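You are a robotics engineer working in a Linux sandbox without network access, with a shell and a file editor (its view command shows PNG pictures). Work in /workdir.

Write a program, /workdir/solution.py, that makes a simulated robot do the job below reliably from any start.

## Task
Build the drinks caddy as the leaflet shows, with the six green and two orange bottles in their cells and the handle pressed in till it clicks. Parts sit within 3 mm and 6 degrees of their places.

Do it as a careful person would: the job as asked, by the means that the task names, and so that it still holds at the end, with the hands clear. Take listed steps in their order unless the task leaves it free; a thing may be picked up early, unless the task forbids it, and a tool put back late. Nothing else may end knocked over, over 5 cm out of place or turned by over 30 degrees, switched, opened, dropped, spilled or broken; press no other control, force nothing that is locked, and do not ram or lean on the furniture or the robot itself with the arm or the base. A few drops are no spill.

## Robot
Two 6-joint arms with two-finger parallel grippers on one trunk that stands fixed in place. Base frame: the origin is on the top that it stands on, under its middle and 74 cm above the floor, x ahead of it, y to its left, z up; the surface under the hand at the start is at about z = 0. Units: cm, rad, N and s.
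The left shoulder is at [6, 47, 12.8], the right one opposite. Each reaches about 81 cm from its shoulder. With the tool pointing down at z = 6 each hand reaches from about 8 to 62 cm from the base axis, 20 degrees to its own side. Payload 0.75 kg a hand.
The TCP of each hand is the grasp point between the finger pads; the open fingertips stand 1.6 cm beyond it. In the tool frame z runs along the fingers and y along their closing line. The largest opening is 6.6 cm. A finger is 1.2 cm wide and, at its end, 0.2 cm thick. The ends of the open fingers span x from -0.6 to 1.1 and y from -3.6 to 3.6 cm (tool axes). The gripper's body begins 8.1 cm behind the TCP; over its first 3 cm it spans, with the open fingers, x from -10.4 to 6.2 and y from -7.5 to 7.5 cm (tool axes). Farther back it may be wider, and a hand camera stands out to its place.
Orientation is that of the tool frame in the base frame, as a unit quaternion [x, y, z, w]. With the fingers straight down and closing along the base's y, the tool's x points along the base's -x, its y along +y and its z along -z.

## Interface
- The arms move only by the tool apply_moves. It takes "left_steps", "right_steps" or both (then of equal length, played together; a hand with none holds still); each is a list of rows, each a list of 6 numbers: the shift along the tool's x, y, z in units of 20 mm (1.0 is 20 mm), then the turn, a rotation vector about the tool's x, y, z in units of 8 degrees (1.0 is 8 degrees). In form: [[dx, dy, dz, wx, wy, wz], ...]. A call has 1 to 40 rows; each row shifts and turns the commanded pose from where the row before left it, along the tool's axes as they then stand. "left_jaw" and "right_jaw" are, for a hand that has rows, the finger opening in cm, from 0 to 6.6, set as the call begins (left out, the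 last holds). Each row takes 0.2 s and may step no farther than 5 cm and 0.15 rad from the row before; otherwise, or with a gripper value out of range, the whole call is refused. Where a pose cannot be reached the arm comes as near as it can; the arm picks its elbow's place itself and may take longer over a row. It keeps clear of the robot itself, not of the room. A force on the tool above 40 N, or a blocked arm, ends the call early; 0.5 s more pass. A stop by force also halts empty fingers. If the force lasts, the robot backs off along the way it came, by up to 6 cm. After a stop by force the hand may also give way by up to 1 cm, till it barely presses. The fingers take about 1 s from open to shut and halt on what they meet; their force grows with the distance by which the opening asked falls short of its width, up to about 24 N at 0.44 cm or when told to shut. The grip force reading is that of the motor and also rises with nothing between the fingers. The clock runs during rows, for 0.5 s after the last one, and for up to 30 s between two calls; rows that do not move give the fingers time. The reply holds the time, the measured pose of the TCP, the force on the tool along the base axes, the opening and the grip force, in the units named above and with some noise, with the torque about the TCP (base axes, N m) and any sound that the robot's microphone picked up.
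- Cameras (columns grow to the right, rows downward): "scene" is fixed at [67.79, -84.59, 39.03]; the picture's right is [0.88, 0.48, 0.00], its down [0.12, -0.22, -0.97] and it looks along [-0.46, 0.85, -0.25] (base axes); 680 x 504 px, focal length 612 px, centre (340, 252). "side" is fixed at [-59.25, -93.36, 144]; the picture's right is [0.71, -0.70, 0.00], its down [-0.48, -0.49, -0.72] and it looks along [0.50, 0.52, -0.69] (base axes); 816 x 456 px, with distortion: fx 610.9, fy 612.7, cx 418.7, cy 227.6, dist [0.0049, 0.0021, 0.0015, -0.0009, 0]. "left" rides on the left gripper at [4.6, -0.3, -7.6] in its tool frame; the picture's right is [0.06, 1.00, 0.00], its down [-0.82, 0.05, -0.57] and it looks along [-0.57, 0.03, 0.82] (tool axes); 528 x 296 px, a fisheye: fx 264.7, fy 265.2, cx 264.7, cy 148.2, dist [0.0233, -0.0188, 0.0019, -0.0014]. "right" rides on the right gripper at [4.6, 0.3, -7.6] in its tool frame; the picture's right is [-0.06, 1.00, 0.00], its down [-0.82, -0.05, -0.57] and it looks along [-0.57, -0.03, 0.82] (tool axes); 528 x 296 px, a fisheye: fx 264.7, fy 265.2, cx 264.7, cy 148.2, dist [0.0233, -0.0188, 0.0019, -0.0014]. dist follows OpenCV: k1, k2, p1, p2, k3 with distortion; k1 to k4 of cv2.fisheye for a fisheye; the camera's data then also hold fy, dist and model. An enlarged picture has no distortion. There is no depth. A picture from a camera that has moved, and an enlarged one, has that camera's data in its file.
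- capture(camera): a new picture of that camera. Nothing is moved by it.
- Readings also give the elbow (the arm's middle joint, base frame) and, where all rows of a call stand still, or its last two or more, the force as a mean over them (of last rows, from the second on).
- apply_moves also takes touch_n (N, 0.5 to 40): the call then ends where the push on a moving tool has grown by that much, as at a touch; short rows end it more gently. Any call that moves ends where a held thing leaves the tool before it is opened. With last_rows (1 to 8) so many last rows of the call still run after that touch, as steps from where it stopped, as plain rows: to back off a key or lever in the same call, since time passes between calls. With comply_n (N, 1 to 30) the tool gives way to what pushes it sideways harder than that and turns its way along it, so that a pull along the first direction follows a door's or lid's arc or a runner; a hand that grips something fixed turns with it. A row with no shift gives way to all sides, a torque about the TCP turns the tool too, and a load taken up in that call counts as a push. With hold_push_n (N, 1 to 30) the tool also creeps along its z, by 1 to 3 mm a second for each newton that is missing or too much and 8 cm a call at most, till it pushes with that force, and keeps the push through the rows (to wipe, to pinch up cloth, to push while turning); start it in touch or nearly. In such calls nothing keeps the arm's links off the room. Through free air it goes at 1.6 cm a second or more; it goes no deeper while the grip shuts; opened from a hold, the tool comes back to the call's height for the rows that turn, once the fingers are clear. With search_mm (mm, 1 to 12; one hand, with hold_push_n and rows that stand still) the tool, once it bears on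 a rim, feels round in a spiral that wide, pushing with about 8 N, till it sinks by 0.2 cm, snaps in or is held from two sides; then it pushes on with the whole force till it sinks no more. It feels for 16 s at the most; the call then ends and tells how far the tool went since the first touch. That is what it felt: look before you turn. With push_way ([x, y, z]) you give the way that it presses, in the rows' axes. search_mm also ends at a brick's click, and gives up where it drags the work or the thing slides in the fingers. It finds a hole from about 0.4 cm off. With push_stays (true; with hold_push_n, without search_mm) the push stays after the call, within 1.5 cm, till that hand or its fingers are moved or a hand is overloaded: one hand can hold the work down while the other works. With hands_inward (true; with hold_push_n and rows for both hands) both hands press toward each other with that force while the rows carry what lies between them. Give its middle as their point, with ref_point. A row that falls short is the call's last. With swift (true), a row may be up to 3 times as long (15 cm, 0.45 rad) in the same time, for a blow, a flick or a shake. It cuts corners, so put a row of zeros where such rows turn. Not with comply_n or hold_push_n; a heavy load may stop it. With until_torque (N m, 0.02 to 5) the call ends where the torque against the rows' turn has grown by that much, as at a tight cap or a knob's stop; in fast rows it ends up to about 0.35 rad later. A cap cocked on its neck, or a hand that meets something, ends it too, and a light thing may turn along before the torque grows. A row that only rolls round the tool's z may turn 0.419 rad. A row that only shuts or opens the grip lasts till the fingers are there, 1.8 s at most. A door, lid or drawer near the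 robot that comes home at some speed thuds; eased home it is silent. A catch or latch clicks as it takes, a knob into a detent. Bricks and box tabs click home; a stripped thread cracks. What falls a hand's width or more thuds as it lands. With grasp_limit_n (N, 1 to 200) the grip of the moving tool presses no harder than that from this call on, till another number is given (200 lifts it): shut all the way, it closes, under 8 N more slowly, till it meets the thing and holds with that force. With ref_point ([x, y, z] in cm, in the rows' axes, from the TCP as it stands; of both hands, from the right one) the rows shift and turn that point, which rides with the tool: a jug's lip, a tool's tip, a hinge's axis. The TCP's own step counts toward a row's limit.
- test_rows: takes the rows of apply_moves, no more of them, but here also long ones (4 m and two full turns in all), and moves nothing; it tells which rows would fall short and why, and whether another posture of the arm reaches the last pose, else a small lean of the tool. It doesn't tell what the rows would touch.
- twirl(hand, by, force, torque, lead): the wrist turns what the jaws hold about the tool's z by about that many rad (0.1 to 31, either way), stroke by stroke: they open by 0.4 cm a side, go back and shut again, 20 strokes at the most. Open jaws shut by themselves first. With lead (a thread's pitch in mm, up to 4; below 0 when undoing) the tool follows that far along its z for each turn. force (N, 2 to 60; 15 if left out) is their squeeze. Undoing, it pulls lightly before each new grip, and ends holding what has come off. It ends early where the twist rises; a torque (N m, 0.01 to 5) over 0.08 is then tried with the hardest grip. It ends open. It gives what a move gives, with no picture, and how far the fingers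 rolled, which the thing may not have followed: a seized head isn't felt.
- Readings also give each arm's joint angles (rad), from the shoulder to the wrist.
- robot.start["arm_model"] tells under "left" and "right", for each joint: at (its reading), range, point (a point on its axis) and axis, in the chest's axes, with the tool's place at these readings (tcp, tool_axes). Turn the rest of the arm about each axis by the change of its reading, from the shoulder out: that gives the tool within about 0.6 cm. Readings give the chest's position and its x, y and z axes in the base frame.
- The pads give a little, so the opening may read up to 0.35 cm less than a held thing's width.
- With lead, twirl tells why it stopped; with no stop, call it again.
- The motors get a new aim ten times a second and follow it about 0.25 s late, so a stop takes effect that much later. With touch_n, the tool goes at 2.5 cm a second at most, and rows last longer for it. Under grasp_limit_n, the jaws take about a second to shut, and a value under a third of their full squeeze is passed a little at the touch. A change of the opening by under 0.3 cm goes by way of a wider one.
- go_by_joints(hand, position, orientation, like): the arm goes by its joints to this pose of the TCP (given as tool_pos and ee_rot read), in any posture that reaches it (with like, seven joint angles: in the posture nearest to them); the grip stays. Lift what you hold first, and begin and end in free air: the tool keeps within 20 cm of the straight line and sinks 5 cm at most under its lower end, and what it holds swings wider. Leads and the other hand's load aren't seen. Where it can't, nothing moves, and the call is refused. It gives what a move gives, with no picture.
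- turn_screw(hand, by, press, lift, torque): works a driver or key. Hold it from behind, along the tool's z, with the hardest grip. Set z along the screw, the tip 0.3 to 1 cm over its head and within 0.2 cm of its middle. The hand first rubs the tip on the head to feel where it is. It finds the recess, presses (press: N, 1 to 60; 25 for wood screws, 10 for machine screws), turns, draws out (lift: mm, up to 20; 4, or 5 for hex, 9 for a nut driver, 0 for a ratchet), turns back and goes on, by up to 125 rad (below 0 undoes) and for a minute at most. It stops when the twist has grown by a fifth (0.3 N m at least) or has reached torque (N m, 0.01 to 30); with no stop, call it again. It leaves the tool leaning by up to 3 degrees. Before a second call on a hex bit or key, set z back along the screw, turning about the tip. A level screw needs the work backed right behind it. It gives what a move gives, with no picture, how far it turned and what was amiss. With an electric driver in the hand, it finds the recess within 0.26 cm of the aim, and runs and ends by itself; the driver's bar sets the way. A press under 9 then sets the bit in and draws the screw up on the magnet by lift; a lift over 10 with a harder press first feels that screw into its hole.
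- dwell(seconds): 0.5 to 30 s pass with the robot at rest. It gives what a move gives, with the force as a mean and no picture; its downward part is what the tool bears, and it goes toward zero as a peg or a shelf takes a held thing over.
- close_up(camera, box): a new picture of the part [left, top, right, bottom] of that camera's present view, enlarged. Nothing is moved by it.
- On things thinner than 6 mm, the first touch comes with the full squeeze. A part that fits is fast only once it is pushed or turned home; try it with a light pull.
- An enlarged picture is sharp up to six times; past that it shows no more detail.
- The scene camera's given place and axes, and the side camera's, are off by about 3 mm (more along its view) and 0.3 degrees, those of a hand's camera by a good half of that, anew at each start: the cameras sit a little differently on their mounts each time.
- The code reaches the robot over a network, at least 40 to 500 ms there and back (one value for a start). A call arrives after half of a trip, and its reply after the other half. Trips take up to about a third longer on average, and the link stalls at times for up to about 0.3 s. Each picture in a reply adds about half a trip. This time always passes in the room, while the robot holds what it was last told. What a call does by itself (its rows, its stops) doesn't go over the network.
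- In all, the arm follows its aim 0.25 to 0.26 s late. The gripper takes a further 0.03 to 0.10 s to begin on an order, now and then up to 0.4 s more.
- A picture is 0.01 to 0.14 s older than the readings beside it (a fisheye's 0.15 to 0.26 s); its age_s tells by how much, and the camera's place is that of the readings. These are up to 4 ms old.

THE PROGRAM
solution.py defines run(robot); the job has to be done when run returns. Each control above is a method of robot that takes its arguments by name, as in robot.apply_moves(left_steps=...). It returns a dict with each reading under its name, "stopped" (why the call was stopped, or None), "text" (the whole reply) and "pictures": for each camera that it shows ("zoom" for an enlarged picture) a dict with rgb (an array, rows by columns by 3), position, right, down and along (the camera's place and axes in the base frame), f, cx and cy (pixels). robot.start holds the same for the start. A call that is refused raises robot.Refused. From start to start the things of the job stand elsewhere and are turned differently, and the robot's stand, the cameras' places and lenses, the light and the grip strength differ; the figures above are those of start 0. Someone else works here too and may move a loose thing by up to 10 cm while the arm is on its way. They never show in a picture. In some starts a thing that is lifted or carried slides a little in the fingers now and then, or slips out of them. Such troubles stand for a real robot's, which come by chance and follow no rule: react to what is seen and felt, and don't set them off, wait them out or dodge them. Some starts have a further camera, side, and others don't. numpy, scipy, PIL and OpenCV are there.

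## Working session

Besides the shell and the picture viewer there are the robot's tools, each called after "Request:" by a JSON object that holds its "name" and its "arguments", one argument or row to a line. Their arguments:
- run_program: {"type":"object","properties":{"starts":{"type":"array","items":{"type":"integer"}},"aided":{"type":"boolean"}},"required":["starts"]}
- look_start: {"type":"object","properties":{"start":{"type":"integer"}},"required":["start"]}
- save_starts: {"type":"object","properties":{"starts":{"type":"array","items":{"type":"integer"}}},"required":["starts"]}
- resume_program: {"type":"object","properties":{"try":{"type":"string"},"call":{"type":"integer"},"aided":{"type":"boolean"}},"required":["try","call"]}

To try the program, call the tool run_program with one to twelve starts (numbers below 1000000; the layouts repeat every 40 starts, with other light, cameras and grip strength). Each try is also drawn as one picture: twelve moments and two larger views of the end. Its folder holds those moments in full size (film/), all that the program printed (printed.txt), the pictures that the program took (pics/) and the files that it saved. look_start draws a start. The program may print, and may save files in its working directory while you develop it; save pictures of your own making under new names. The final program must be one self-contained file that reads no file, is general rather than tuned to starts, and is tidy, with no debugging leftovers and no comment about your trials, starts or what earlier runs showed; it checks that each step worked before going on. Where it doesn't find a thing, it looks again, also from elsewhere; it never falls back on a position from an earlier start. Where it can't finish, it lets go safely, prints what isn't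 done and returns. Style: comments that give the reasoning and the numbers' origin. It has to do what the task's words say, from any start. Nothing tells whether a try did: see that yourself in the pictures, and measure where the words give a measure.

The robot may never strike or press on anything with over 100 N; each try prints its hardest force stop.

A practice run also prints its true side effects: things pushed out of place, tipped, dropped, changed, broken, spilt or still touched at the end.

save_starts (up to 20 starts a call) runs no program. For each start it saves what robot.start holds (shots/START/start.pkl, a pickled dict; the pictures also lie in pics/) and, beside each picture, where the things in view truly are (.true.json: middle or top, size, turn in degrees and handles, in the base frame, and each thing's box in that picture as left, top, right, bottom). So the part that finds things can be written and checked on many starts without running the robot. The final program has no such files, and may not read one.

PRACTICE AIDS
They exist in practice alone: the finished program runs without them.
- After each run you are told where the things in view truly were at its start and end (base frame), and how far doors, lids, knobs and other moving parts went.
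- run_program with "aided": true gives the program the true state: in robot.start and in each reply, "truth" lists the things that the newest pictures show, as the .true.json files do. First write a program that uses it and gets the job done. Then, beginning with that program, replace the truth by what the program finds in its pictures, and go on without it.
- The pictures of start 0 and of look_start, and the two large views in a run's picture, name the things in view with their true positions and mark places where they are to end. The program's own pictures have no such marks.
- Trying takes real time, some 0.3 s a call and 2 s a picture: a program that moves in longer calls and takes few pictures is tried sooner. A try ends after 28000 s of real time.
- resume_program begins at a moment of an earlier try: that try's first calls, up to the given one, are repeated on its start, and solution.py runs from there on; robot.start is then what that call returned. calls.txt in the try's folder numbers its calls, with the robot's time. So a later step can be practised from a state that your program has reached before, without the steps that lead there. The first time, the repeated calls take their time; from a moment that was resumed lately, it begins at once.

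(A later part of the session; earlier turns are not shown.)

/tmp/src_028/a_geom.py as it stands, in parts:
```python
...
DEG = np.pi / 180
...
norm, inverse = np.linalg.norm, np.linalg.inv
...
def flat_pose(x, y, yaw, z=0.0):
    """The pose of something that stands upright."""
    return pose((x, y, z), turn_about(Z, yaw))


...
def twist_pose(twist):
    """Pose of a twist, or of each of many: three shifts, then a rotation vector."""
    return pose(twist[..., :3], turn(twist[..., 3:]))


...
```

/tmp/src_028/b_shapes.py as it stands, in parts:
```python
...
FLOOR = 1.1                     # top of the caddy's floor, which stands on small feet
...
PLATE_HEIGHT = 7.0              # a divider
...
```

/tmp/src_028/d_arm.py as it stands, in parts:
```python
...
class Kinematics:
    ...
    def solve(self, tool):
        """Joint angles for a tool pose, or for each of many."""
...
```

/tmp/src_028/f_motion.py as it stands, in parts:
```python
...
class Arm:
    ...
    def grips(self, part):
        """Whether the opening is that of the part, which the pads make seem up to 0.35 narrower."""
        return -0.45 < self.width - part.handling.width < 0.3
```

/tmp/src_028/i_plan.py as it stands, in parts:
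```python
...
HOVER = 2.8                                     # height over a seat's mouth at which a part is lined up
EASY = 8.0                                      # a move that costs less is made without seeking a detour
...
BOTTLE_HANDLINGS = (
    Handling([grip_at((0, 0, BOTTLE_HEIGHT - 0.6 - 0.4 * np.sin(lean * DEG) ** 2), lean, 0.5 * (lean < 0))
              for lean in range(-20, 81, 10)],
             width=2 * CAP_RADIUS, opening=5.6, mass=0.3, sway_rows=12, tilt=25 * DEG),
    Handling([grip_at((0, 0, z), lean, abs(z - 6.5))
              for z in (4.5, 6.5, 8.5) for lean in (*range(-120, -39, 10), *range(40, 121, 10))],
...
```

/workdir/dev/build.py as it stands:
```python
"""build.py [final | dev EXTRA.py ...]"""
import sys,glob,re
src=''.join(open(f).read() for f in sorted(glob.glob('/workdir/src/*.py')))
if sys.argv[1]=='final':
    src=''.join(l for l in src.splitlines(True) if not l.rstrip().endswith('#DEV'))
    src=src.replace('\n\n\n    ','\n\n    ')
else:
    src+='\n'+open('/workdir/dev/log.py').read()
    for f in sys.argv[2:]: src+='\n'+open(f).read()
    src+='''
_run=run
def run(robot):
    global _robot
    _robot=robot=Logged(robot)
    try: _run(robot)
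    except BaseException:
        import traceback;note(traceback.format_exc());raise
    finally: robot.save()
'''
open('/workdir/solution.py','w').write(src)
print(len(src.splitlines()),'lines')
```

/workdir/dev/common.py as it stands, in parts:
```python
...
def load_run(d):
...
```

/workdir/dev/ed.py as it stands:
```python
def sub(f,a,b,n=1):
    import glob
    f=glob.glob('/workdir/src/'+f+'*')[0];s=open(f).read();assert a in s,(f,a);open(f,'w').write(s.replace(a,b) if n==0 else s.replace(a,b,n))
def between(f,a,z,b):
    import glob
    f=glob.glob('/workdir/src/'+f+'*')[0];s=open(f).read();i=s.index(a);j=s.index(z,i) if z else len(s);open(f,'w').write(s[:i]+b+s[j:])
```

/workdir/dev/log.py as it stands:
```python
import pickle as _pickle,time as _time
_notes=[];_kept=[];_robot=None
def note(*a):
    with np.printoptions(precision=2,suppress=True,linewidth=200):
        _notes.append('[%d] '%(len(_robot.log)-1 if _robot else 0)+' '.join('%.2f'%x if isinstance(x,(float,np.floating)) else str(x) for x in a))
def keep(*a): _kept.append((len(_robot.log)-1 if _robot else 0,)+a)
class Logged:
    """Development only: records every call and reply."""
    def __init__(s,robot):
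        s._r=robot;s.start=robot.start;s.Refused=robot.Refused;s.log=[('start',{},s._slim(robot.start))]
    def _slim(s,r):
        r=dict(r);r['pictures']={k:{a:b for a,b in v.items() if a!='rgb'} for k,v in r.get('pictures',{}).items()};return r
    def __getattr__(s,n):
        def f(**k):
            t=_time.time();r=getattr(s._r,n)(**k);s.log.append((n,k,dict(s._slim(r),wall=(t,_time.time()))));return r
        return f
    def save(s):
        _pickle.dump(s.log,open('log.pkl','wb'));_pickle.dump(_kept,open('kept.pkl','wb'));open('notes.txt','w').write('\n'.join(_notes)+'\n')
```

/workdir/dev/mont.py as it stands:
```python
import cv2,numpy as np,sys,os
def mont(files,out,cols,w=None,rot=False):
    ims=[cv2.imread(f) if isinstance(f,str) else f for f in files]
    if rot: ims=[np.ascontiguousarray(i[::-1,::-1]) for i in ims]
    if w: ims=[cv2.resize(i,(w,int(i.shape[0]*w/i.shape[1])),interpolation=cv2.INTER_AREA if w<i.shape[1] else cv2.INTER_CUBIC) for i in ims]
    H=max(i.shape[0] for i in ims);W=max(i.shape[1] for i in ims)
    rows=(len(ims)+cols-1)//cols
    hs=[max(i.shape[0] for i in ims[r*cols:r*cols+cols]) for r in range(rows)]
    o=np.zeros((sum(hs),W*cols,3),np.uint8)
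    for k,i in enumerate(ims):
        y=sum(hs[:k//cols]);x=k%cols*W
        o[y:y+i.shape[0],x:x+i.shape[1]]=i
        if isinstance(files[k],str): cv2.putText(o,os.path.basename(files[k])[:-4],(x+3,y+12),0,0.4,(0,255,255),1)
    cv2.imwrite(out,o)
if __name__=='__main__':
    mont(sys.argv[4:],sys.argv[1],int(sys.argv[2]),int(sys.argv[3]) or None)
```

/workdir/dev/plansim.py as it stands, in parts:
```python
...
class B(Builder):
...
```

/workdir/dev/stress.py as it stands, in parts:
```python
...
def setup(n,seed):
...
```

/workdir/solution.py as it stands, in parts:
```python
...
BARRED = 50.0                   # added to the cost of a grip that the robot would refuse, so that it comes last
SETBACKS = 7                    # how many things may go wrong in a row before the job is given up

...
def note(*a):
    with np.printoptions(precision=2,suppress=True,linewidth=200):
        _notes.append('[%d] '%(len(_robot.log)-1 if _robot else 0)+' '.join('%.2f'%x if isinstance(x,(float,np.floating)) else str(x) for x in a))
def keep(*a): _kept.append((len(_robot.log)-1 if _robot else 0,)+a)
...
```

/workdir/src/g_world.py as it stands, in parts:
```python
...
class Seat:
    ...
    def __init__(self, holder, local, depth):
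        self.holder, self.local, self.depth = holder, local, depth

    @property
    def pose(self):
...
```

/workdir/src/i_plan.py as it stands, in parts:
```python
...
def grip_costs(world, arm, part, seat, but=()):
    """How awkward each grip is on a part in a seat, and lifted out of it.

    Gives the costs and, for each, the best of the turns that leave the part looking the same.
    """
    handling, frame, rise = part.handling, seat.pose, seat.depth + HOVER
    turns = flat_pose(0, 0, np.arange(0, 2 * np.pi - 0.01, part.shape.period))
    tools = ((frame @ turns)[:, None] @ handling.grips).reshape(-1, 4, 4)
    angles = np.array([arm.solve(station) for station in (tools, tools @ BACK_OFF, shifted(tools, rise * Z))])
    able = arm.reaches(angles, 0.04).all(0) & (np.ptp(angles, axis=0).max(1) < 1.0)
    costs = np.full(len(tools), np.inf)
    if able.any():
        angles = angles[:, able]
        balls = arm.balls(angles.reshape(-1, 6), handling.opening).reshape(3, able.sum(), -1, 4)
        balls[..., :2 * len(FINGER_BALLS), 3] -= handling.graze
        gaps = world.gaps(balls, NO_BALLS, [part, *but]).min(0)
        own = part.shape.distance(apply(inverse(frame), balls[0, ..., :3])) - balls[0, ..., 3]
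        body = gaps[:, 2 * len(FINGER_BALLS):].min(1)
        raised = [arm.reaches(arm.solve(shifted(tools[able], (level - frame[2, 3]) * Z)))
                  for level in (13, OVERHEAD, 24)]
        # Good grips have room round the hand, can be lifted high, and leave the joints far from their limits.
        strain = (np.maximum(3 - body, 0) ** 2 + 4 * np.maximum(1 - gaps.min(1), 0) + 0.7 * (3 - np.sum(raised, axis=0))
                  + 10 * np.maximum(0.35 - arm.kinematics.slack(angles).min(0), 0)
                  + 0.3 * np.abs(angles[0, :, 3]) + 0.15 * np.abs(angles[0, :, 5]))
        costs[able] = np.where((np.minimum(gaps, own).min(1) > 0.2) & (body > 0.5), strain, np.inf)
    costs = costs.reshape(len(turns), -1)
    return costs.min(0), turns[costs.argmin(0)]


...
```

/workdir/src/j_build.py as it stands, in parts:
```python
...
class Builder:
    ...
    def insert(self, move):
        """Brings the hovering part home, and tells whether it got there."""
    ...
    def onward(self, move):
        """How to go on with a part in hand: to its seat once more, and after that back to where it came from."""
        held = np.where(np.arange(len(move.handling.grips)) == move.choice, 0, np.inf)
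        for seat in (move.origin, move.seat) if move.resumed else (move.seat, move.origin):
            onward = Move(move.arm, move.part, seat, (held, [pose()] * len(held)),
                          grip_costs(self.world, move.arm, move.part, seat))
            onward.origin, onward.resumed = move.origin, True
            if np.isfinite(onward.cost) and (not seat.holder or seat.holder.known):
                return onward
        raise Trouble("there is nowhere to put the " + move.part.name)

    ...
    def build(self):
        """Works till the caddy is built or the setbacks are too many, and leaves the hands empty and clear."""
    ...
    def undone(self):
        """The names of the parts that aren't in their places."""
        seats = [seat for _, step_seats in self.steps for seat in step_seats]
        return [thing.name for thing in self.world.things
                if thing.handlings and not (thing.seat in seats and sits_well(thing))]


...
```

Request:
{"name": "run_program", "arguments": {
  "starts": [334,339,323],
  "aided": true
}}

```text
start 334: the program ran to its end; ended at 1230 s after 593 calls; force stops 0; side effects: none; picture: runs/029_start334/film.png
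truly, at the start (base frame, cm): drinks caddy middle [37.9, 15.7, 3.5], turned -87.0 degrees; long divider middle [43.9, 46.2, 4.3], turned -114.0 degrees; short divider middle [27.5, 53.6, 4.3], turned -114.0 degrees; short divider middle [33.0, 51.2, 4.3], turned -114.0 degrees; short divider middle [38.5, 48.7, 4.3], turned -114.0 degrees; lime soda bottle middle [64.1, 0.5, 7.6], turned -89.0 degrees; lime soda bottle middle [20.8, 4.3, 7.6], turned 170.0 degrees; lime soda bottle middle [28.5, -26.7, 7.6], turned -111.0 degrees; orange soda bottle middle [19.5, -8.6, 7.6], turned -57.0 degrees; lime soda bottle middle [29.5, -8.2, 7.6], turned 164.0 degrees; lime soda bottle middle [7.6, -16.0, 7.6], turned 142.0 degrees; lime soda bottle middle [38.1, -28.0, 7.6], turned 179.0 degrees; orange soda bottle middle [21.1, -37.3, 7.6], turned 141.0 degrees; caddy handle middle [52.9, 9.6, 11.2], turned -96.0 degrees; divider holder middle [35.7, 49.9, 1.3], turned -114.0 degrees; handle holder middle [52.9, 9.6, 2.0], turned -96.0 degrees
truly, at the end (base frame, cm): drinks caddy middle [37.9, 15.7, 3.5], turned -87.0 degrees; short divider middle [37.5, 22.1, 4.6], turned -177.0 degrees; short divider middle [37.9, 15.7, 4.6], turned -178.0 degrees; short divider middle [38.2, 9.3, 4.6], turned -177.0 degrees; lime soda bottle middle [34.1, 25.2, 8.7], turned 11.0 degrees; lime soda bottle middle [40.9, 19.1, 8.7], turned -164.0 degrees; lime soda bottle middle [34.8, 12.5, 8.7], turned -71.0 degrees; orange soda bottle middle [35.2, 6.0, 8.7], turned -47.0 degrees; lime soda bottle middle [34.6, 18.9, 8.7], turned -170.0 degrees; lime soda bottle middle [40.5, 25.5, 8.7], turned -162.0 degrees; lime soda bottle middle [41.3, 12.7, 8.7], turned 100.0 degrees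; orange soda bottle middle [41.7, 6.3, 8.7], turned -162.0 degrees; caddy handle middle [37.9, 15.7, 13.4], turned -87.0 degrees; divider holder middle [36.0, 49.9, 1.3], turned -114.0 degrees
The caddy is built.

start 339: the program ran to its end; ended at 1124 s after 565 calls; force stops 0; side effects: none; picture: runs/029_start339/film.png
truly, at the start (base frame, cm): drinks caddy middle [26.7, 19.5, 3.5], turned 134.0 degrees; long divider middle [50.0, 49.0, 4.3], turned -79.0 degrees; short divider middle [32.3, 45.5, 4.3], turned -79.0 degrees; short divider middle [38.2, 46.6, 4.3], turned -79.0 degrees; short divider middle [44.1, 47.8, 4.3], turned -79.0 degrees; lime soda bottle middle [16.7, -36.9, 7.6], turned 134.0 degrees; lime soda bottle middle [9.6, -2.0, 7.6], turned 124.0 degrees; lime soda bottle middle [53.9, -13.0, 7.6], turned 39.0 degrees; orange soda bottle middle [36.0, -16.9, 7.6], turned -143.0 degrees; lime soda bottle middle [27.8, -33.6, 7.6], turned 38.0 degrees; lime soda bottle middle [9.9, -21.4, 7.6], turned 175.0 degrees; lime soda bottle middle [27.0, -9.4, 7.6], turned -94.0 degrees; orange soda bottle middle [43.4, -28.2, 7.6], turned -177.0 degrees; caddy handle middle [53.7, 12.7, 11.2], turned -92.0 degrees; handle holder middle [53.7, 12.7, 2.0], turned -92.0 degrees; divider holder middle [41.1, 47.2, 1.3], turned -79.0 degrees
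truly, at the end (base frame, cm): drinks caddy middle [26.7, 19.5, 3.5], turned 134.0 degrees; long divider middle [26.7, 19.5, 4.6], turned -46.0 degrees; short divider middle [22.3, 24.0, 4.6], turned -136.0 degrees; short divider middle [26.7, 19.4, 4.6], turned -136.0 degrees; short divider middle [31.1, 14.9, 4.6], turned -136.0 degrees; lime soda bottle middle [22.3, 28.4, 8.7], turned -175.0 degrees; lime soda bottle middle [17.7, 24.2, 8.7], turned 161.0 degrees; lime soda bottle middle [26.6, 14.9, 8.7], turned 120.0 degrees; orange soda bottle middle [30.9, 10.5, 8.7], turned -92.0 degrees; lime soda bottle middle [22.1, 19.5, 8.7], turned 164.0 degrees; lime soda bottle middle [26.6, 24.0, 8.7], turned -179.0 degrees; lime soda bottle middle [31.1, 19.2, 8.7], turned -103.0 degrees; orange soda bottle middle [35.7, 14.6, 8.7], turned 148.0 degrees; caddy handle middle [26.7, 19.5, 13.4], turned -46.0 degrees; divider holder middle [41.0, 47.2, 1.3], turned -79.0 degrees
The caddy is built.

start 323: the program ran to its end; ended at 1349 s after 612 calls; force stops 0; side effects: none; picture: runs/029_start323/film.png
truly, at the start (base frame, cm): drinks caddy middle [23.7, 12.2, 3.5], turned -4.0 degrees; long divider middle [47.7, 37.6, 4.3], turned -86.0 degrees; short divider middle [29.7, 36.4, 4.3], turned -86.0 degrees; short divider middle [35.7, 36.8, 4.3], turned -86.0 degrees; short divider middle [41.7, 37.2, 4.3], turned -86.0 degrees; lime soda bottle middle [50.3, -33.3, 7.6], turned 21.0 degrees; lime soda bottle middle [63.6, -5.7, 7.6], turned -35.0 degrees; lime soda bottle middle [15.0, -30.1, 7.6], turned -9.0 degrees; orange soda bottle middle [35.8, -6.7, 7.6], turned -64.0 degrees; lime soda bottle middle [43.4, -46.0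, 7.6], turned 19.0 degrees; lime soda bottle middle [14.3, -1.9, 7.6], turned -97.0 degrees; lime soda bottle middle [20.7, -10.2, 7.6], turned 12.0 degrees; orange soda bottle middle [36.4, -23.0, 7.6], turned -166.0 degrees; caddy handle middle [50.4, 0.6, 11.2], turned -95.0 degrees; handle holder middle [50.4, 0.6, 2.0], turned -95.0 degrees; divider holder middle [38.7, 37.0, 1.3], turned -86.0 degrees
truly, at the end (base frame, cm): drinks caddy middle [23.7, 12.2, 3.5], turned -4.0 degrees; long divider middle [23.7, 12.2, 4.6], turned -4.0 degrees; short divider middle [23.7, 12.2, 4.6], turned -94.0 degrees; short divider middle [17.4, 12.7, 4.6], turned -94.0 degrees; short divider middle [30.0, 11.7, 4.6], turned -94.0 degrees; lime soda bottle middle [14.0, 9.6, 8.7], turned 51.0 degrees; lime soda bottle middle [27.2, 15.1, 8.7], turned -32.0 degrees; lime soda bottle middle [26.6, 8.9, 8.7], turned -31.0 degrees; orange soda bottle middle [33.6, 14.8, 8.7], turned -121.0 degrees; lime soda bottle middle [20.2, 9.2, 8.7], turned 67.0 degrees; lime soda bottle middle [14.4, 16.0, 8.7], turned -78.0 degrees; lime soda bottle middle [20.8, 15.4, 8.7], turned 30.0 degrees; orange soda bottle middle [33.0, 8.3, 8.7], turned -133.0 degrees; caddy handle middle [23.7, 12.2, 13.4], turned -4.0 degrees; divider holder middle [38.3, 37.0, 1.3], turned -86.0 degrees
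The caddy is built.
```

```bash
cd /workdir && python3 dev/build.py final; md5sum solution.py; for s in 334 339 323; do echo $s; awk 'NF>=4{c=($4=="apply_moves")?"m":($4=="capture")?"C":($4=="close_up")?"z":($4=="test_rows")?"t":"g"; if($1%100==0) printf "\n[%d]",$1; printf "%s",c}' runs/028_start$s/calls.txt; echo; done; grep MOVE runs/029_start33[49]/notes.txt | cut -d: -f2 | cut -c1-130 | grep -v divider
```

```text
2366 lines
226726116155fdc873eee056a7566b9c  solution.py
334
gmgmmCmCmCmCmCmCmmCmCmCmCmCmCmCCmmCzCmmmmmmzzzzmmmmmzCmmmmmmzzzzmtmmmCzCmmmmmzzCzmmmmmzCmmmmmmmmzzC
[100]zmmmCzCmmmmmmzzCzmmmmmzCmmmmmmzzCzmmCzCmmmmmzzCzmmmmmzCmmmmmmzzCzmmmmmCzCmmmmmmzzzzmmCCCCmmmCCCCmmzz
[200]zzmmmmmmmmzzzztmmmCzCmmmmmmzzzzmmmmmmmmmmmmmzzzzmmmmmmmmmmmzzzzmmCzCmmmmmzzzzmzzmmmmmmmmmmmmmzzzzmmC
[300]zCmmmmmmmmzzzzmzzmmmmmmmmmmmmmmzzzzmmCzCmmmmmzzzzmzzmmmmmmmmmmmmmzzzzmmCzCmmmmmzzzzmmmmmmzzzzmmCzCmm
[400]mmmmzzzzmzzmmmmmmmmmmmmmmmzzzzmmCzCmmmmmmmCzCmmmmmmzzzmmmmmmmmzzzmmzzzzmmmmmzCmmmmzzzzmmCzCmmmmmzzzz
[500]mzzmmmmmmmmmmmmmmzzzzmmmmmmmmmmzzzzmtmmCzCmmmmmzzzzmzzmmmmmmmmmmmmmmmmmzzzzmmCzCmmmmmmzzzzmzzmmmmmmm
[600]mmmmmmzzzzmmmmmmmmmmmmmzzzzmmmmmmmmmmzzzzmmCzCmmmmmmzzzzmzzmmmmmzzmmmmmmmmmzzzzmmm
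339
gmgmmCmCmCmCmCmCmmCmCmCmCmCmCmCCmmmCzCmmmmmzzzzmmmmmzCmmmmmmzzzzmmCzCmmmmmzzCzmmmmmzCmmmmmmzzCzmCzC
[100]mmmmmzzCzmmmmmzCmmmmmmmzzCzmCzCmmmmmzzCzmmmmmzCmmmmmmmzzCzmmmmCzCmmmmmmzzzzmmmmmmmmmmmmmzzzzmCzCmmmm
[200]mmmmmzzzzmzzmmmmmmmmmmmmmzzzzmmmCzCmmmmmzzzzmzzmmmmmmmmmmmmmmzzzztmmCzCmmmmmzzzzmzzmmmmmmmmmmmmmzzzz
[300]tmmCzCmmmmmzzzzmzzmmmmmmmmmmmmmzzzzmmmmmmmzzzzmtmmmCzCmmmmmmzzzzmmmmmmmmzzzzmtmmmCzCmmmmmzzzzmzzmmmm
[400]mmmmmmmmmmzzzzmmCzCmmmmmmzzzzmmCCCCmmmCCCCmmzzzzmmmmmmmzzzzmmCzCmmmmmzzzzmzzmmmmmmmmmmmmmmmzzzzmmmCz
[500]CmmmmmmzzzzmzzmmmmmmmmmmmmmmmzzzzmtmmmCzCmmmmmzzzzmzzmmmmmzzmmmmmmmmzzzzmm
323
gmgmmCmCmCmCmCmCmmCmCmCmCmCmCmCCmmCzCmmmmmmzzzzmmmmmzCmmmmmmzzzzmmCzCmmmmmmmzzCzmmmmmzCmmmmmmmzzCzm
[100]CzCmmmmmzzCzmmmmmzCmmmmmmzzCzmCzCmmmmmmmzzCzmmmmmzCmmmmmmmzzCzmmCzCmmmmmmzzzzmmmmmmmmmmmmmmzzzztmCzC
[200]mmmmmzzzzmzzmmmmmmmmmmmmmmzzzzmmmCzCmmmmmmzzzzmmzzmmmmmmmmmmmmmmzzzzmmmCzCmmmmmmzzzzmzzmmmmmmmmmmmmm
[300]mmzzzzmmCzCmmmmmzzzzmzzmmmmmmmmmmmmmmzzzzmmmmmmmmzzzzmmCzCmmmmmmmzzzzmmmmmmzzzzmmCzCmmmmmmCCCCmmzzzz
[400]mzzmmmmmmmmmmmmmmzzzzmmmmmmmmzzzzmmmmmmmmmzzzzmmmCzCmmmmmmzzzzmzzmmmmmmmmmmmmmzzzzmmCzCmmmmmzzzzmzzm
[500]mmmmmmmmmmmmzzzzmmmmmmmmzzzzmmmmmmmmmmzzzzmmmCzCmmmmmmmzzzzmCzmmmmmzzmmmmmmmmmmmmmmzzzzmmm
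[164] MOVE green bottle right 6.75 [ 38.14 -27.99] [41.22 12.75] [ 0.   0.  14.3] [ 0.87  0.   -0.5 ] False
[214] MOVE green bottle right 4.71 [ 28.53 -26.7 ] [34.85 12.39] [ 0.    0.   14.37] [ 0.77  0.   -0.64] False
[253] MOVE green bottle left 0.51 [20.84  4.42] [40.94 19.13] [ 0.    0.   14.55] [ 0.34  0.   -0.94] False
[315] MOVE green bottle left 3.16 [  7.52 -16.09] [40.63 25.52] [ 0.   0.  14.5] [ 0.5   0.   -0.87] False
[349] MOVE green bottle left 2.44 [29.5  -8.24] [34.54 18.84] [ 0.   0.  14.5] [ 0.5   0.   -0.87] False
[385] MOVE green bottle right 17.97 [64.07  0.56] [20. 10.] [ 0.   0.  14.3] [ 0.87  0.   -0.5 ] True
[446] MOVE green bottle left 0.18 [20.07 10.15] [34.18 25.14] [ 0.    0.   14.59] [ 0.17  0.   -0.98] False
[481] MOVE orange bottle right 3.72 [ 21.06 -37.13] [41.55  6.36] [ 0.    0.   14.43] [ 0.64  0.   -0.77] False
[517] MOVE orange bottle left 2.50 [19.43 -8.42] [35.14  6.01] [ 0.   0.  14.5] [ 0.5   0.   -0.87] False
[551] MOVE handle left 8.64 [52.92  9.64] [37.84 15.75] [ 4.    0.   19.45] [-0.77  0.   -0.64] False
[158] MOVE green bottle right 5.29 [ 27.59 -33.68] [22.17 19.5 ] [ 0.    0.   14.37] [ 0.77  0.   -0.64] False
[210] MOVE green bottle right 4.20 [ 53.76 -13.17] [26.61 14.86] [ 0.    0.   14.37] [ 0.77  0.   -0.64] False
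[248] MOVE green bottle left 4.92 [  9.79 -21.43] [26.83 23.92] [ 0.    0.   14.37] [ 0.77  0.   -0.64] False
[285] MOVE green bottle left 1.15 [ 9.5  -2.12] [17.76 24.1 ] [ 0.   0.  14.5] [ 0.5   0.   -0.87] False
[332] MOVE green bottle left 2.70 [26.87 -9.52] [31.25 19.32] [ 0.   0.  14.5] [ 0.5   0.   -0.87] False
[367] MOVE green bottle right 3.94 [ 16.52 -36.87] [14.  0.] [ 0.    0.   14.59] [ 0.17  0.   -0.98] False
[393] MOVE green bottle left 0.97 [14.    0.06] [22.37 28.53] [ 0.    0.   14.59] [ 0.17  0.   -0.98] False
[432] MOVE orange bottle right 5.66 [ 43.44 -28.15] [35.68 14.65] [ 0.    0.   14.37] [ 0.77  0.   -0.64] False
[487] MOVE orange bottle right 3.61 [ 35.98 -17.  ] [31.06 10.23] [ 0.    0.   14.43] [ 0.64  0.   -0.77] False
[523] MOVE handle left 7.12 [53.69 12.57] [26.72 19.39] [-2.    0.   19.45] [ 0.64  0.   -0.77] False
```

```bash
cd /workdir && python3 - <<'E'
import glob,re,numpy as np,collections
D=collections.defaultdict(list)
vec=lambda s:[np.array(x.split(),float) for x in re.findall(r'\[([^\]]*)\]',s)]
for f in glob.glob('runs/02[0-9]_*/notes.txt'):
    cur=None
    for l in open(f):
        if ' MOVE ' in l:
            v=vec(l);cur=(l.split()[3] if 'handle' not in l else 'handle',int(round(abs(np.degrees(np.arcsin(v[4][0])))/10)*10))
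        elif '  miss' in l and cur: D[cur].append(vec(l)[2][[0,2,4]]);cur=None
np.set_printoptions(precision=2,suppress=True)
for k in sorted(D):
    if k[0]!='divider': a=np.array(D[k]);print(k,len(a),'x,z,swing mean',a.mean(0),'sd',a.std(0))
E
```

```text
('bottle', 0) 2 x,z,swing mean [ 0.06 -0.08  0.17] sd [0.01 0.01 0.41]
('bottle', 10) 32 x,z,swing mean [-0.01  0.06  0.2 ] sd [0.15 0.46 0.39]
('bottle', 20) 27 x,z,swing mean [ 0.01 -0.03  0.03] sd [0.09 0.15 0.37]
('bottle', 30) 102 x,z,swing mean [0.06 0.02 0.04] sd [0.15 0.21 0.52]
('bottle', 40) 62 x,z,swing mean [0.05 0.05 0.14] sd [0.23 0.31 0.4 ]
('bottle', 50) 37 x,z,swing mean [ 0.11  0.07 -0.19] sd [0.27 0.35 0.64]
('bottle', 60) 10 x,z,swing mean [-0.   -0.07 -1.  ] sd [0.13 0.15 1.71]
('bottle', 70) 1 x,z,swing mean [ 0.05  0.08 -0.3 ] sd [0. 0. 0.]
('bottle', 80) 2 x,z,swing mean [-0.03 -0.09 -4.33] sd [0.08 0.07 4.39]
('handle', 0) 1 x,z,swing mean [-0.04 -0.24  0.26] sd [0. 0. 0.]
('handle', 10) 5 x,z,swing mean [-0.11  0.06 -0.59] sd [0.21 0.33 0.8 ]
('handle', 20) 1 x,z,swing mean [ 0.07 -0.19  0.05] sd [0. 0. 0.]
('handle', 30) 5 x,z,swing mean [-0.01 -0.04  0.04] sd [0.08 0.12 0.11]
('handle', 40) 11 x,z,swing mean [0.08 0.01 0.27] sd [0.19 0.17 0.42]
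('handle', 50) 8 x,z,swing mean [-0.    0.04 -0.54] sd [0.08 0.12 1.11]
```

```bash
cd /workdir && cat > dev/short.py <<'E'
"""stress.py, with every held bottle swung so that it needs more reach."""
from stress import *
import stress
def check_part(s,move,nudge,fixed=True):
    if move.arm.held in s.world.bottles: move.arm.hold.local=twist_pose(np.array([0,0,0,0,SW*DEG,0]))
    return True
B.check_part=check_part
SW=float(sys.argv[1])
for a in sys.argv[2:]:
    n,seed=map(int,a.split(':'));N=[];common.note=lambda *a:N.append(a);common.print=lambda *a:None
    r,b=setup(n,seed);b.build()
    print(a,b.undone() or 'ok','setbacks',sum(x[0]=='TROUBLE' for x in N),' '.join(b.out[4:]),flush=True)
E
export OMP_NUM_THREADS=1; python3 dev/short.py -4 14:0 19:0 20:0 & python3 dev/short.py 4 14:0 19:0 20:0 > /tmp/o2; wait; echo; cat /tmp/o2
```

```text
14:0 ok setbacks 0 gR60:7 gR50:5 gL30:3 gL30:2 gL20:0 hL-20:4 >R60:18 gL10:0 oR40:4 oL30:2 hL-50:9
19:0 ok setbacks 0 gR50:6 gR50:4 gL50:5 gL30:1 gL30:3 >R10:4 gL10:1 oR60:6 oR40:4 hL40:7
20:0 ok setbacks 0 gR60:8 gR50:7 gR50:5 gR40:3 gL40:4 >R40:5 gL10:0 oR30:3 oL30:5 hL40:8

14:0 ok setbacks 0 gR60:7 gR50:5 gL30:3 gL30:2 gL20:0 hL-20:4 >R60:18 gL10:0 oR40:4 oL30:2 hL-50:9
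19:0 ok setbacks 0 gR50:6 gR50:4 gL50:5 gL30:1 gL30:3 >R10:4 gL10:1 oR60:6 oR40:4 hL40:7
20:0 ok setbacks 0 gR60:8 gR50:7 gR50:5 gR40:3 gL40:4 >R40:5 gL10:0 oR30:3 oL30:5 hL40:8
```

```bash
cd /workdir && python3 - <<'E'
import sys,glob,os;sys.path.insert(0,'dev')
from mont import *
out=[]
for s,lo,hi in((334,176,184),(339,424,431)):
    d=f'runs/028_start{s}'
    fs=sorted([f for f in glob.glob(d+'/pics/*.png') if '/000_' not in f],key=lambda f:int(os.path.basename(f).split('_')[0]))
    C=[int(l.split()[0]) for l in open(d+'/calls.txt') if l.split()[-1] in('capture','close_up')]
    pick=[f for c,f in zip(C,fs) if lo<=c<=hi][:4];print(len(C),len(fs),pick);out+=pick
mont(out,'/tmp/m.png',4,400)
E
```

```text
255 255 ['runs/028_start334/pics/214_zoom.png', 'runs/028_start334/pics/215_zoom.png', 'runs/028_start334/pics/216_zoom.png', 'runs/028_start334/pics/217_zoom.png']
221 221 ['runs/028_start339/pics/469_zoom.png', 'runs/028_start339/pics/470_zoom.png', 'runs/028_start339/pics/471_zoom.png', 'runs/028_start339/pics/472_zoom.png']
```

View /tmp/m.png

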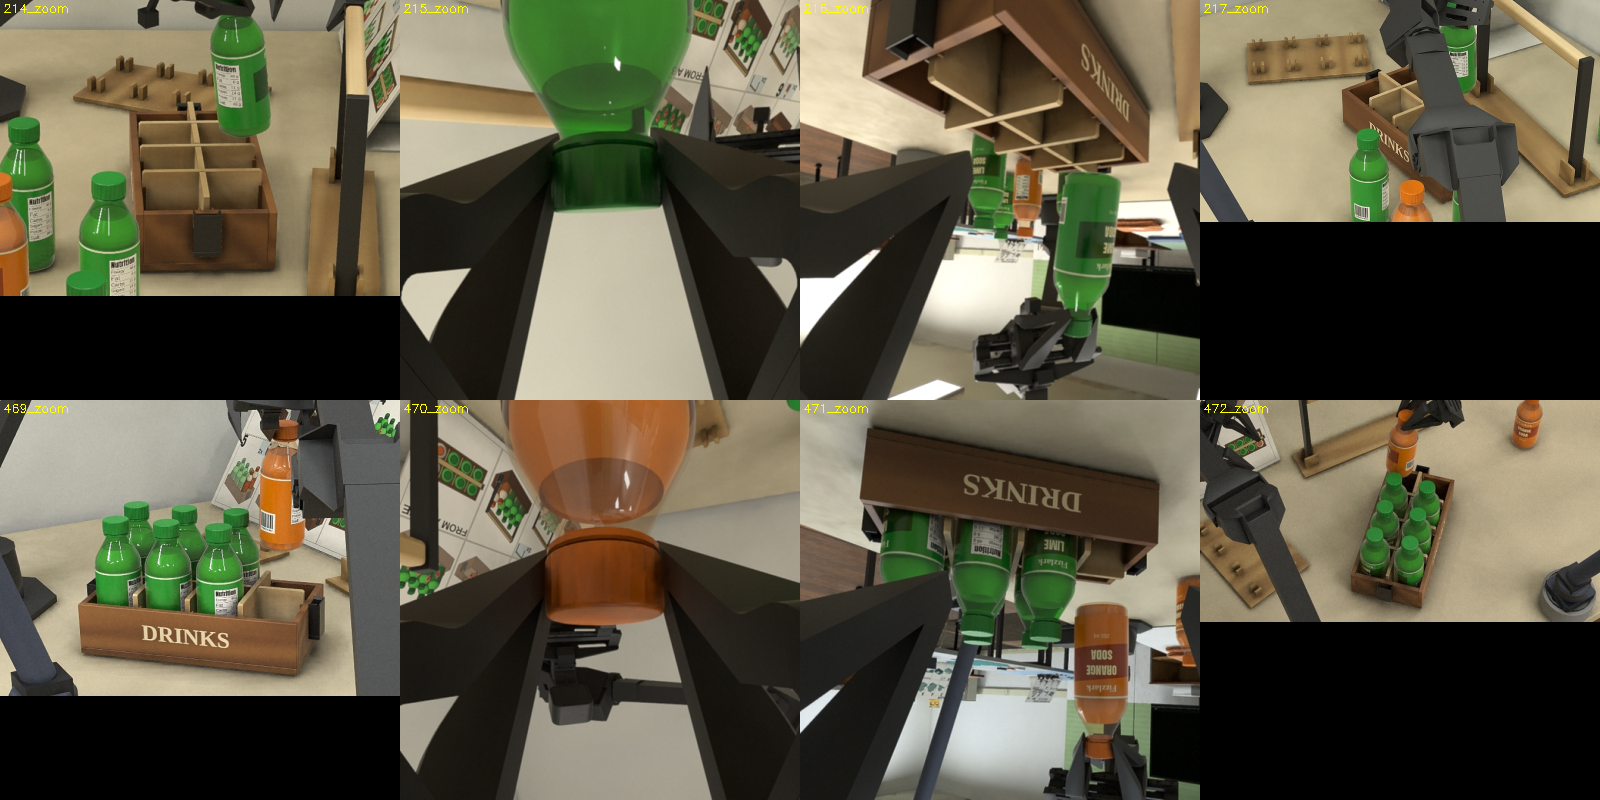

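```bash
cd /workdir && python3 - <<'E'
import sys,glob,os;sys.path.insert(0,'dev')
from common import *
out=[]
for s,c,f in((334,164,'215'),(339,432,'470')):
    L=load_run(f'runs/029_start{s}')
    k=[i for i in range(c+8,c+30) if L[i][0]=='close_up' and L[i][1]['camera']=='right' and L[i-1][0]=='close_up'][0]
    out+=[f'runs/028_start{s}/pics/{f}_zoom.png',L[k][2]['pictures']['zoom']['file']]
    print([l[:150] for l in open(f'runs/029_start{s}/notes.txt') if '  miss' in l and k<=int(l[1:l.index(']')])<k+8])
    for i in range(k,k+12):
        if L[i][0]=='apply_moves': print(i,L[i][2]['right_joint angles'])
mont(out,'/tmp/m.png',4,400)
E
python3 - <<'E'
import sys;sys.path.insert(0,'/workdir/dev')
from stress import *
r,b=setup(14,0);print(b.world.arms[1].kinematics.limits.T)
E
```

```text
['[180]   miss [ 0.26  0.31  9.82 -0.12 -3.91  0.53] hold [ 0.18  0.02 -0.48  0.06 -3.87 -0.08]\n']
181 [1.15, 0.798, 0.0, 0.572, -0.534, 0.981, 0.787]
182 [1.147, 0.782, 0.0, 0.621, -0.545, 0.944, 0.803]
183 [1.147, 0.778, 0.0, 0.653, -0.555, 0.918, 0.822]
184 [1.145, 0.764, 0.0, 0.716, -0.579, 0.881, 0.867]
185 [1.145, 0.764, 0.0, 0.749, -0.6, 0.853, 0.89]
186 [1.145, 0.768, 0.0, 0.77, -0.613, 0.841, 0.916]
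187 [1.145, 0.759, 0.0, 0.801, -0.621, 0.82, 0.934]
188 [1.145, 0.766, 0.0, 0.817, -0.639, 0.813, 0.953]
189 [1.145, 0.768, 0.0, 0.85, -0.66, 0.78, 0.977]
['[449]   miss [-0.14  0.68 11.52  1.22 -0.44  0.24] hold [ 0.12  0.02  0.09 -0.81 -0.42  0.97]\n', '[452]   miss [-0.01  0.17 10.12  0.3  -0.19  0.06] hold [ 0.14  0.02  0.12 -0.79 -0.15  0.94]\n']
450 [1.077, 0.689, 0.0, 0.665, 0.213, 0.906, -0.271]
453 [1.077, 0.677, 0.0, 0.717, 0.216, 0.864, -0.276]
454 [1.077, 0.667, 0.0, 0.768, 0.229, 0.826, -0.291]
455 [1.077, 0.668, 0.0, 0.789, 0.222, 0.803, -0.298]
456 [1.077, 0.663, 0.0, 0.834, 0.237, 0.766, -0.309]
457 [1.077, 0.661, 0.0, 0.864, 0.239, 0.744, -0.318]
458 [1.079, 0.661, 0.0, 0.88, 0.239, 0.726, -0.321]
[[-3.05 -1.82  0.4  -3.05  0.2  -3.05]
 [ 3.05  1.22  3.11  3.05  2.2   3.05]]
```

View /tmp/m.png

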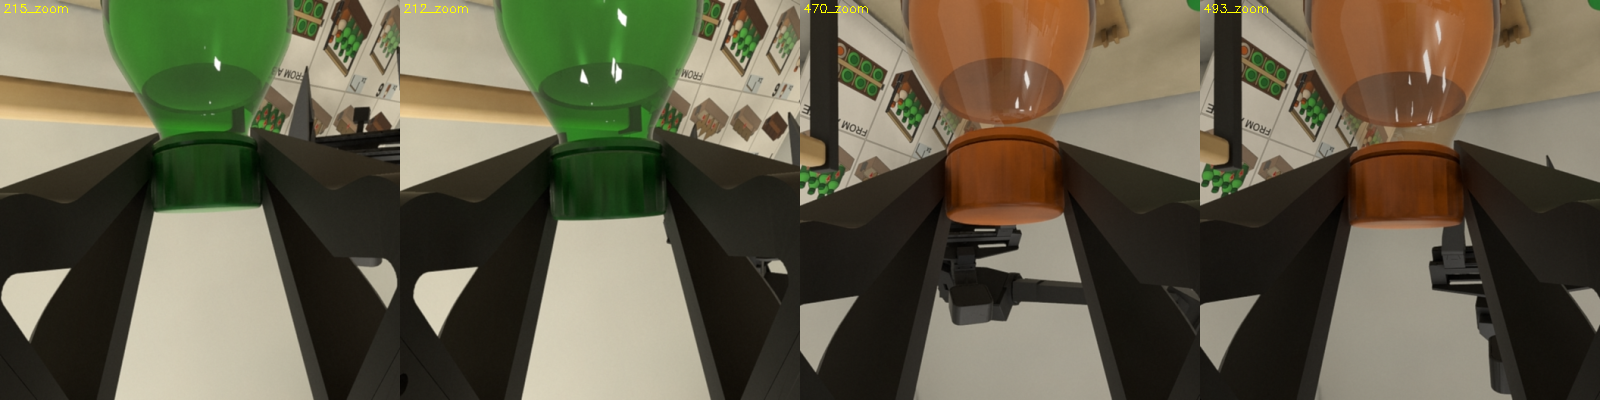

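```bash
cd /workdir && python3 - <<'E'
import sys;sys.path.insert(0,'/workdir/dev')
from stress import *
r,b=setup(14,0);a=b.world.arms[1];print(a.kinematics.hand,a.kinematics.upper,a.kinematics.fore)
for cell,lean,yaw in(((41.22,12.75),60,None),((35.68,14.65),50,None)):
    g=BOTTLE_HANDLINGS[0].grips[(lean+20)//10]
    for yaw in np.arange(180,270,15):
        P=flat_pose(*cell,yaw*DEG+np.pi,FLOOR+PLATE_HEIGHT+HOVER)
        e=[a.solve(P@g@inverse(twist_pose(np.array([0,0,z,0,s*DEG,0]))))[2] for z,s in((0,0),(0,-4),(0,4),(-.5,0),(-.5,-4),(-.5,4),(0,8))]
        if e[0]>.3: print(cell,yaw,np.array(e))
E
```

```text
19.976213354887864 30.594576316726467 29.998408291107715
(41.22, 12.75) 210 [0.6  0.38 0.73 0.56 0.28 0.7  0.83]
(41.22, 12.75) 225 [0.85 0.73 0.95 0.82 0.7  0.93 1.04]
(41.22, 12.75) 240 [0.92 0.8  1.01 0.89 0.77 0.99 1.09]
(41.22, 12.75) 255 [0.84 0.72 0.94 0.81 0.69 0.92 1.03]
(35.68, 14.65) 225 [0.51 0.2  0.7  0.47 0.2  0.67 0.83]
(35.68, 14.65) 240 [0.67 0.43 0.82 0.64 0.37 0.79 0.94]
(35.68, 14.65) 255 [0.63 0.35 0.79 0.6  0.23 0.76 0.91]
```

```bash
cd /workdir && export OMP_NUM_THREADS=1; python3 dev/short.py -7 14:0 19:0 & python3 dev/short.py -7 20:0 12:0 > /tmp/o2; wait; cat /tmp/o2; python3 - <<'E'
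import sys;sys.path.insert(0,'dev')
from ed import *
sub('g','''        self.holder, self.local, self.depth = holder, local, depth
''','''        self.holder, self.local, self.depth = holder, local, depth
        self.failures = collections.Counter()           # how often each arm has had to turn back from it
''')
sub('i','''    costs = costs.reshape(len(turns), -1)
''','''    costs = costs.reshape(len(turns), -1) + EASY * seat.failures[arm]
''')
sub('j','''            if np.isfinite(onward.cost) and (not seat.holder or seat.holder.known):
''','''            if np.isfinite(onward.cost) and (not seat.holder or seat.holder.known):
                move.seat.failures[move.arm] += seat is not move.seat
''')
E
echo after; python3 dev/short.py -7 14:0 19:0 & python3 dev/short.py -7 20:0 12:0 > /tmp/o2; wait; cat /tmp/o2
```

```text
14:0 ok setbacks 2 gR60:7 gR50:5 gL30:3 gL30:2 gL20:0 hL-20:4 >R60:18 gL10:0 oR40:4 oR60:6 oL30:2 hL-50:9
19:0 ok setbacks 5 gR50:6 gR50:6 gR70:7 gR50:5 gL50:5 gL30:1 gL30:3 >R30:5 gL10:0 oR60:6 oR40:4 hL40:7
20:0 ['handle', 'green bottle', 'green bottle', 'green bottle', 'green bottle', 'green bottle', 'green bottle', 'orange bottle', 'orange bottle'] setbacks 7 gR60:8 gR60:8 gR50:7
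12:0 ok setbacks 0 gR50:7 gR40:3 gR40:4 gR20:2 gR30:2 gR30:3 oR30:3 oL50:5 hL-50:8
after
14:0 ok setbacks 2 gR60:7 gR50:5 gL30:3 gL30:2 gL20:0 hL-20:4 >R60:18 gL10:0 oR40:4 oR60:5 oL20:4 hL-50:9
19:0 ok setbacks 2 gR50:6 gR50:4 gL30:2 gL30:1 gL50:5 >R10:4 gL10:1 >R10:4 gL10:1 oR60:6 oR40:4 hL40:7
20:0 ok setbacks 7 gR60:8 gR50:7 gR50:5 gR40:3 gL40:4 >R10:4 gL10:1 >R30:4 gL10:0 >R40:5 gL20:1 oR30:3 oR50:5 oL30:5 hL40:8
12:0 ok setbacks 0 gR50:7 gR40:3 gR40:4 gR20:2 gR30:2 gR30:3 oR30:3 oL50:5 hL-50:8
```

```bash
cd /workdir && python3 - <<'E'
import sys;sys.path.insert(0,'dev')
from ed import *
sub('j','SETBACKS = 7                    #','SETBACKS = 10                   #')
E
python3 dev/build.py final; awk 'length>120' solution.py | wc -l; grep -c "note(\|keep(\|#DEV" solution.py; python3 -c "import solution"; md5sum solution.py; cp solution.py /tmp/solution_030.py; cp -r src /tmp/src_030
```

```text
2368 lines
0
0
18d043fa8c12577403122ce27b95f1a0  solution.py
```

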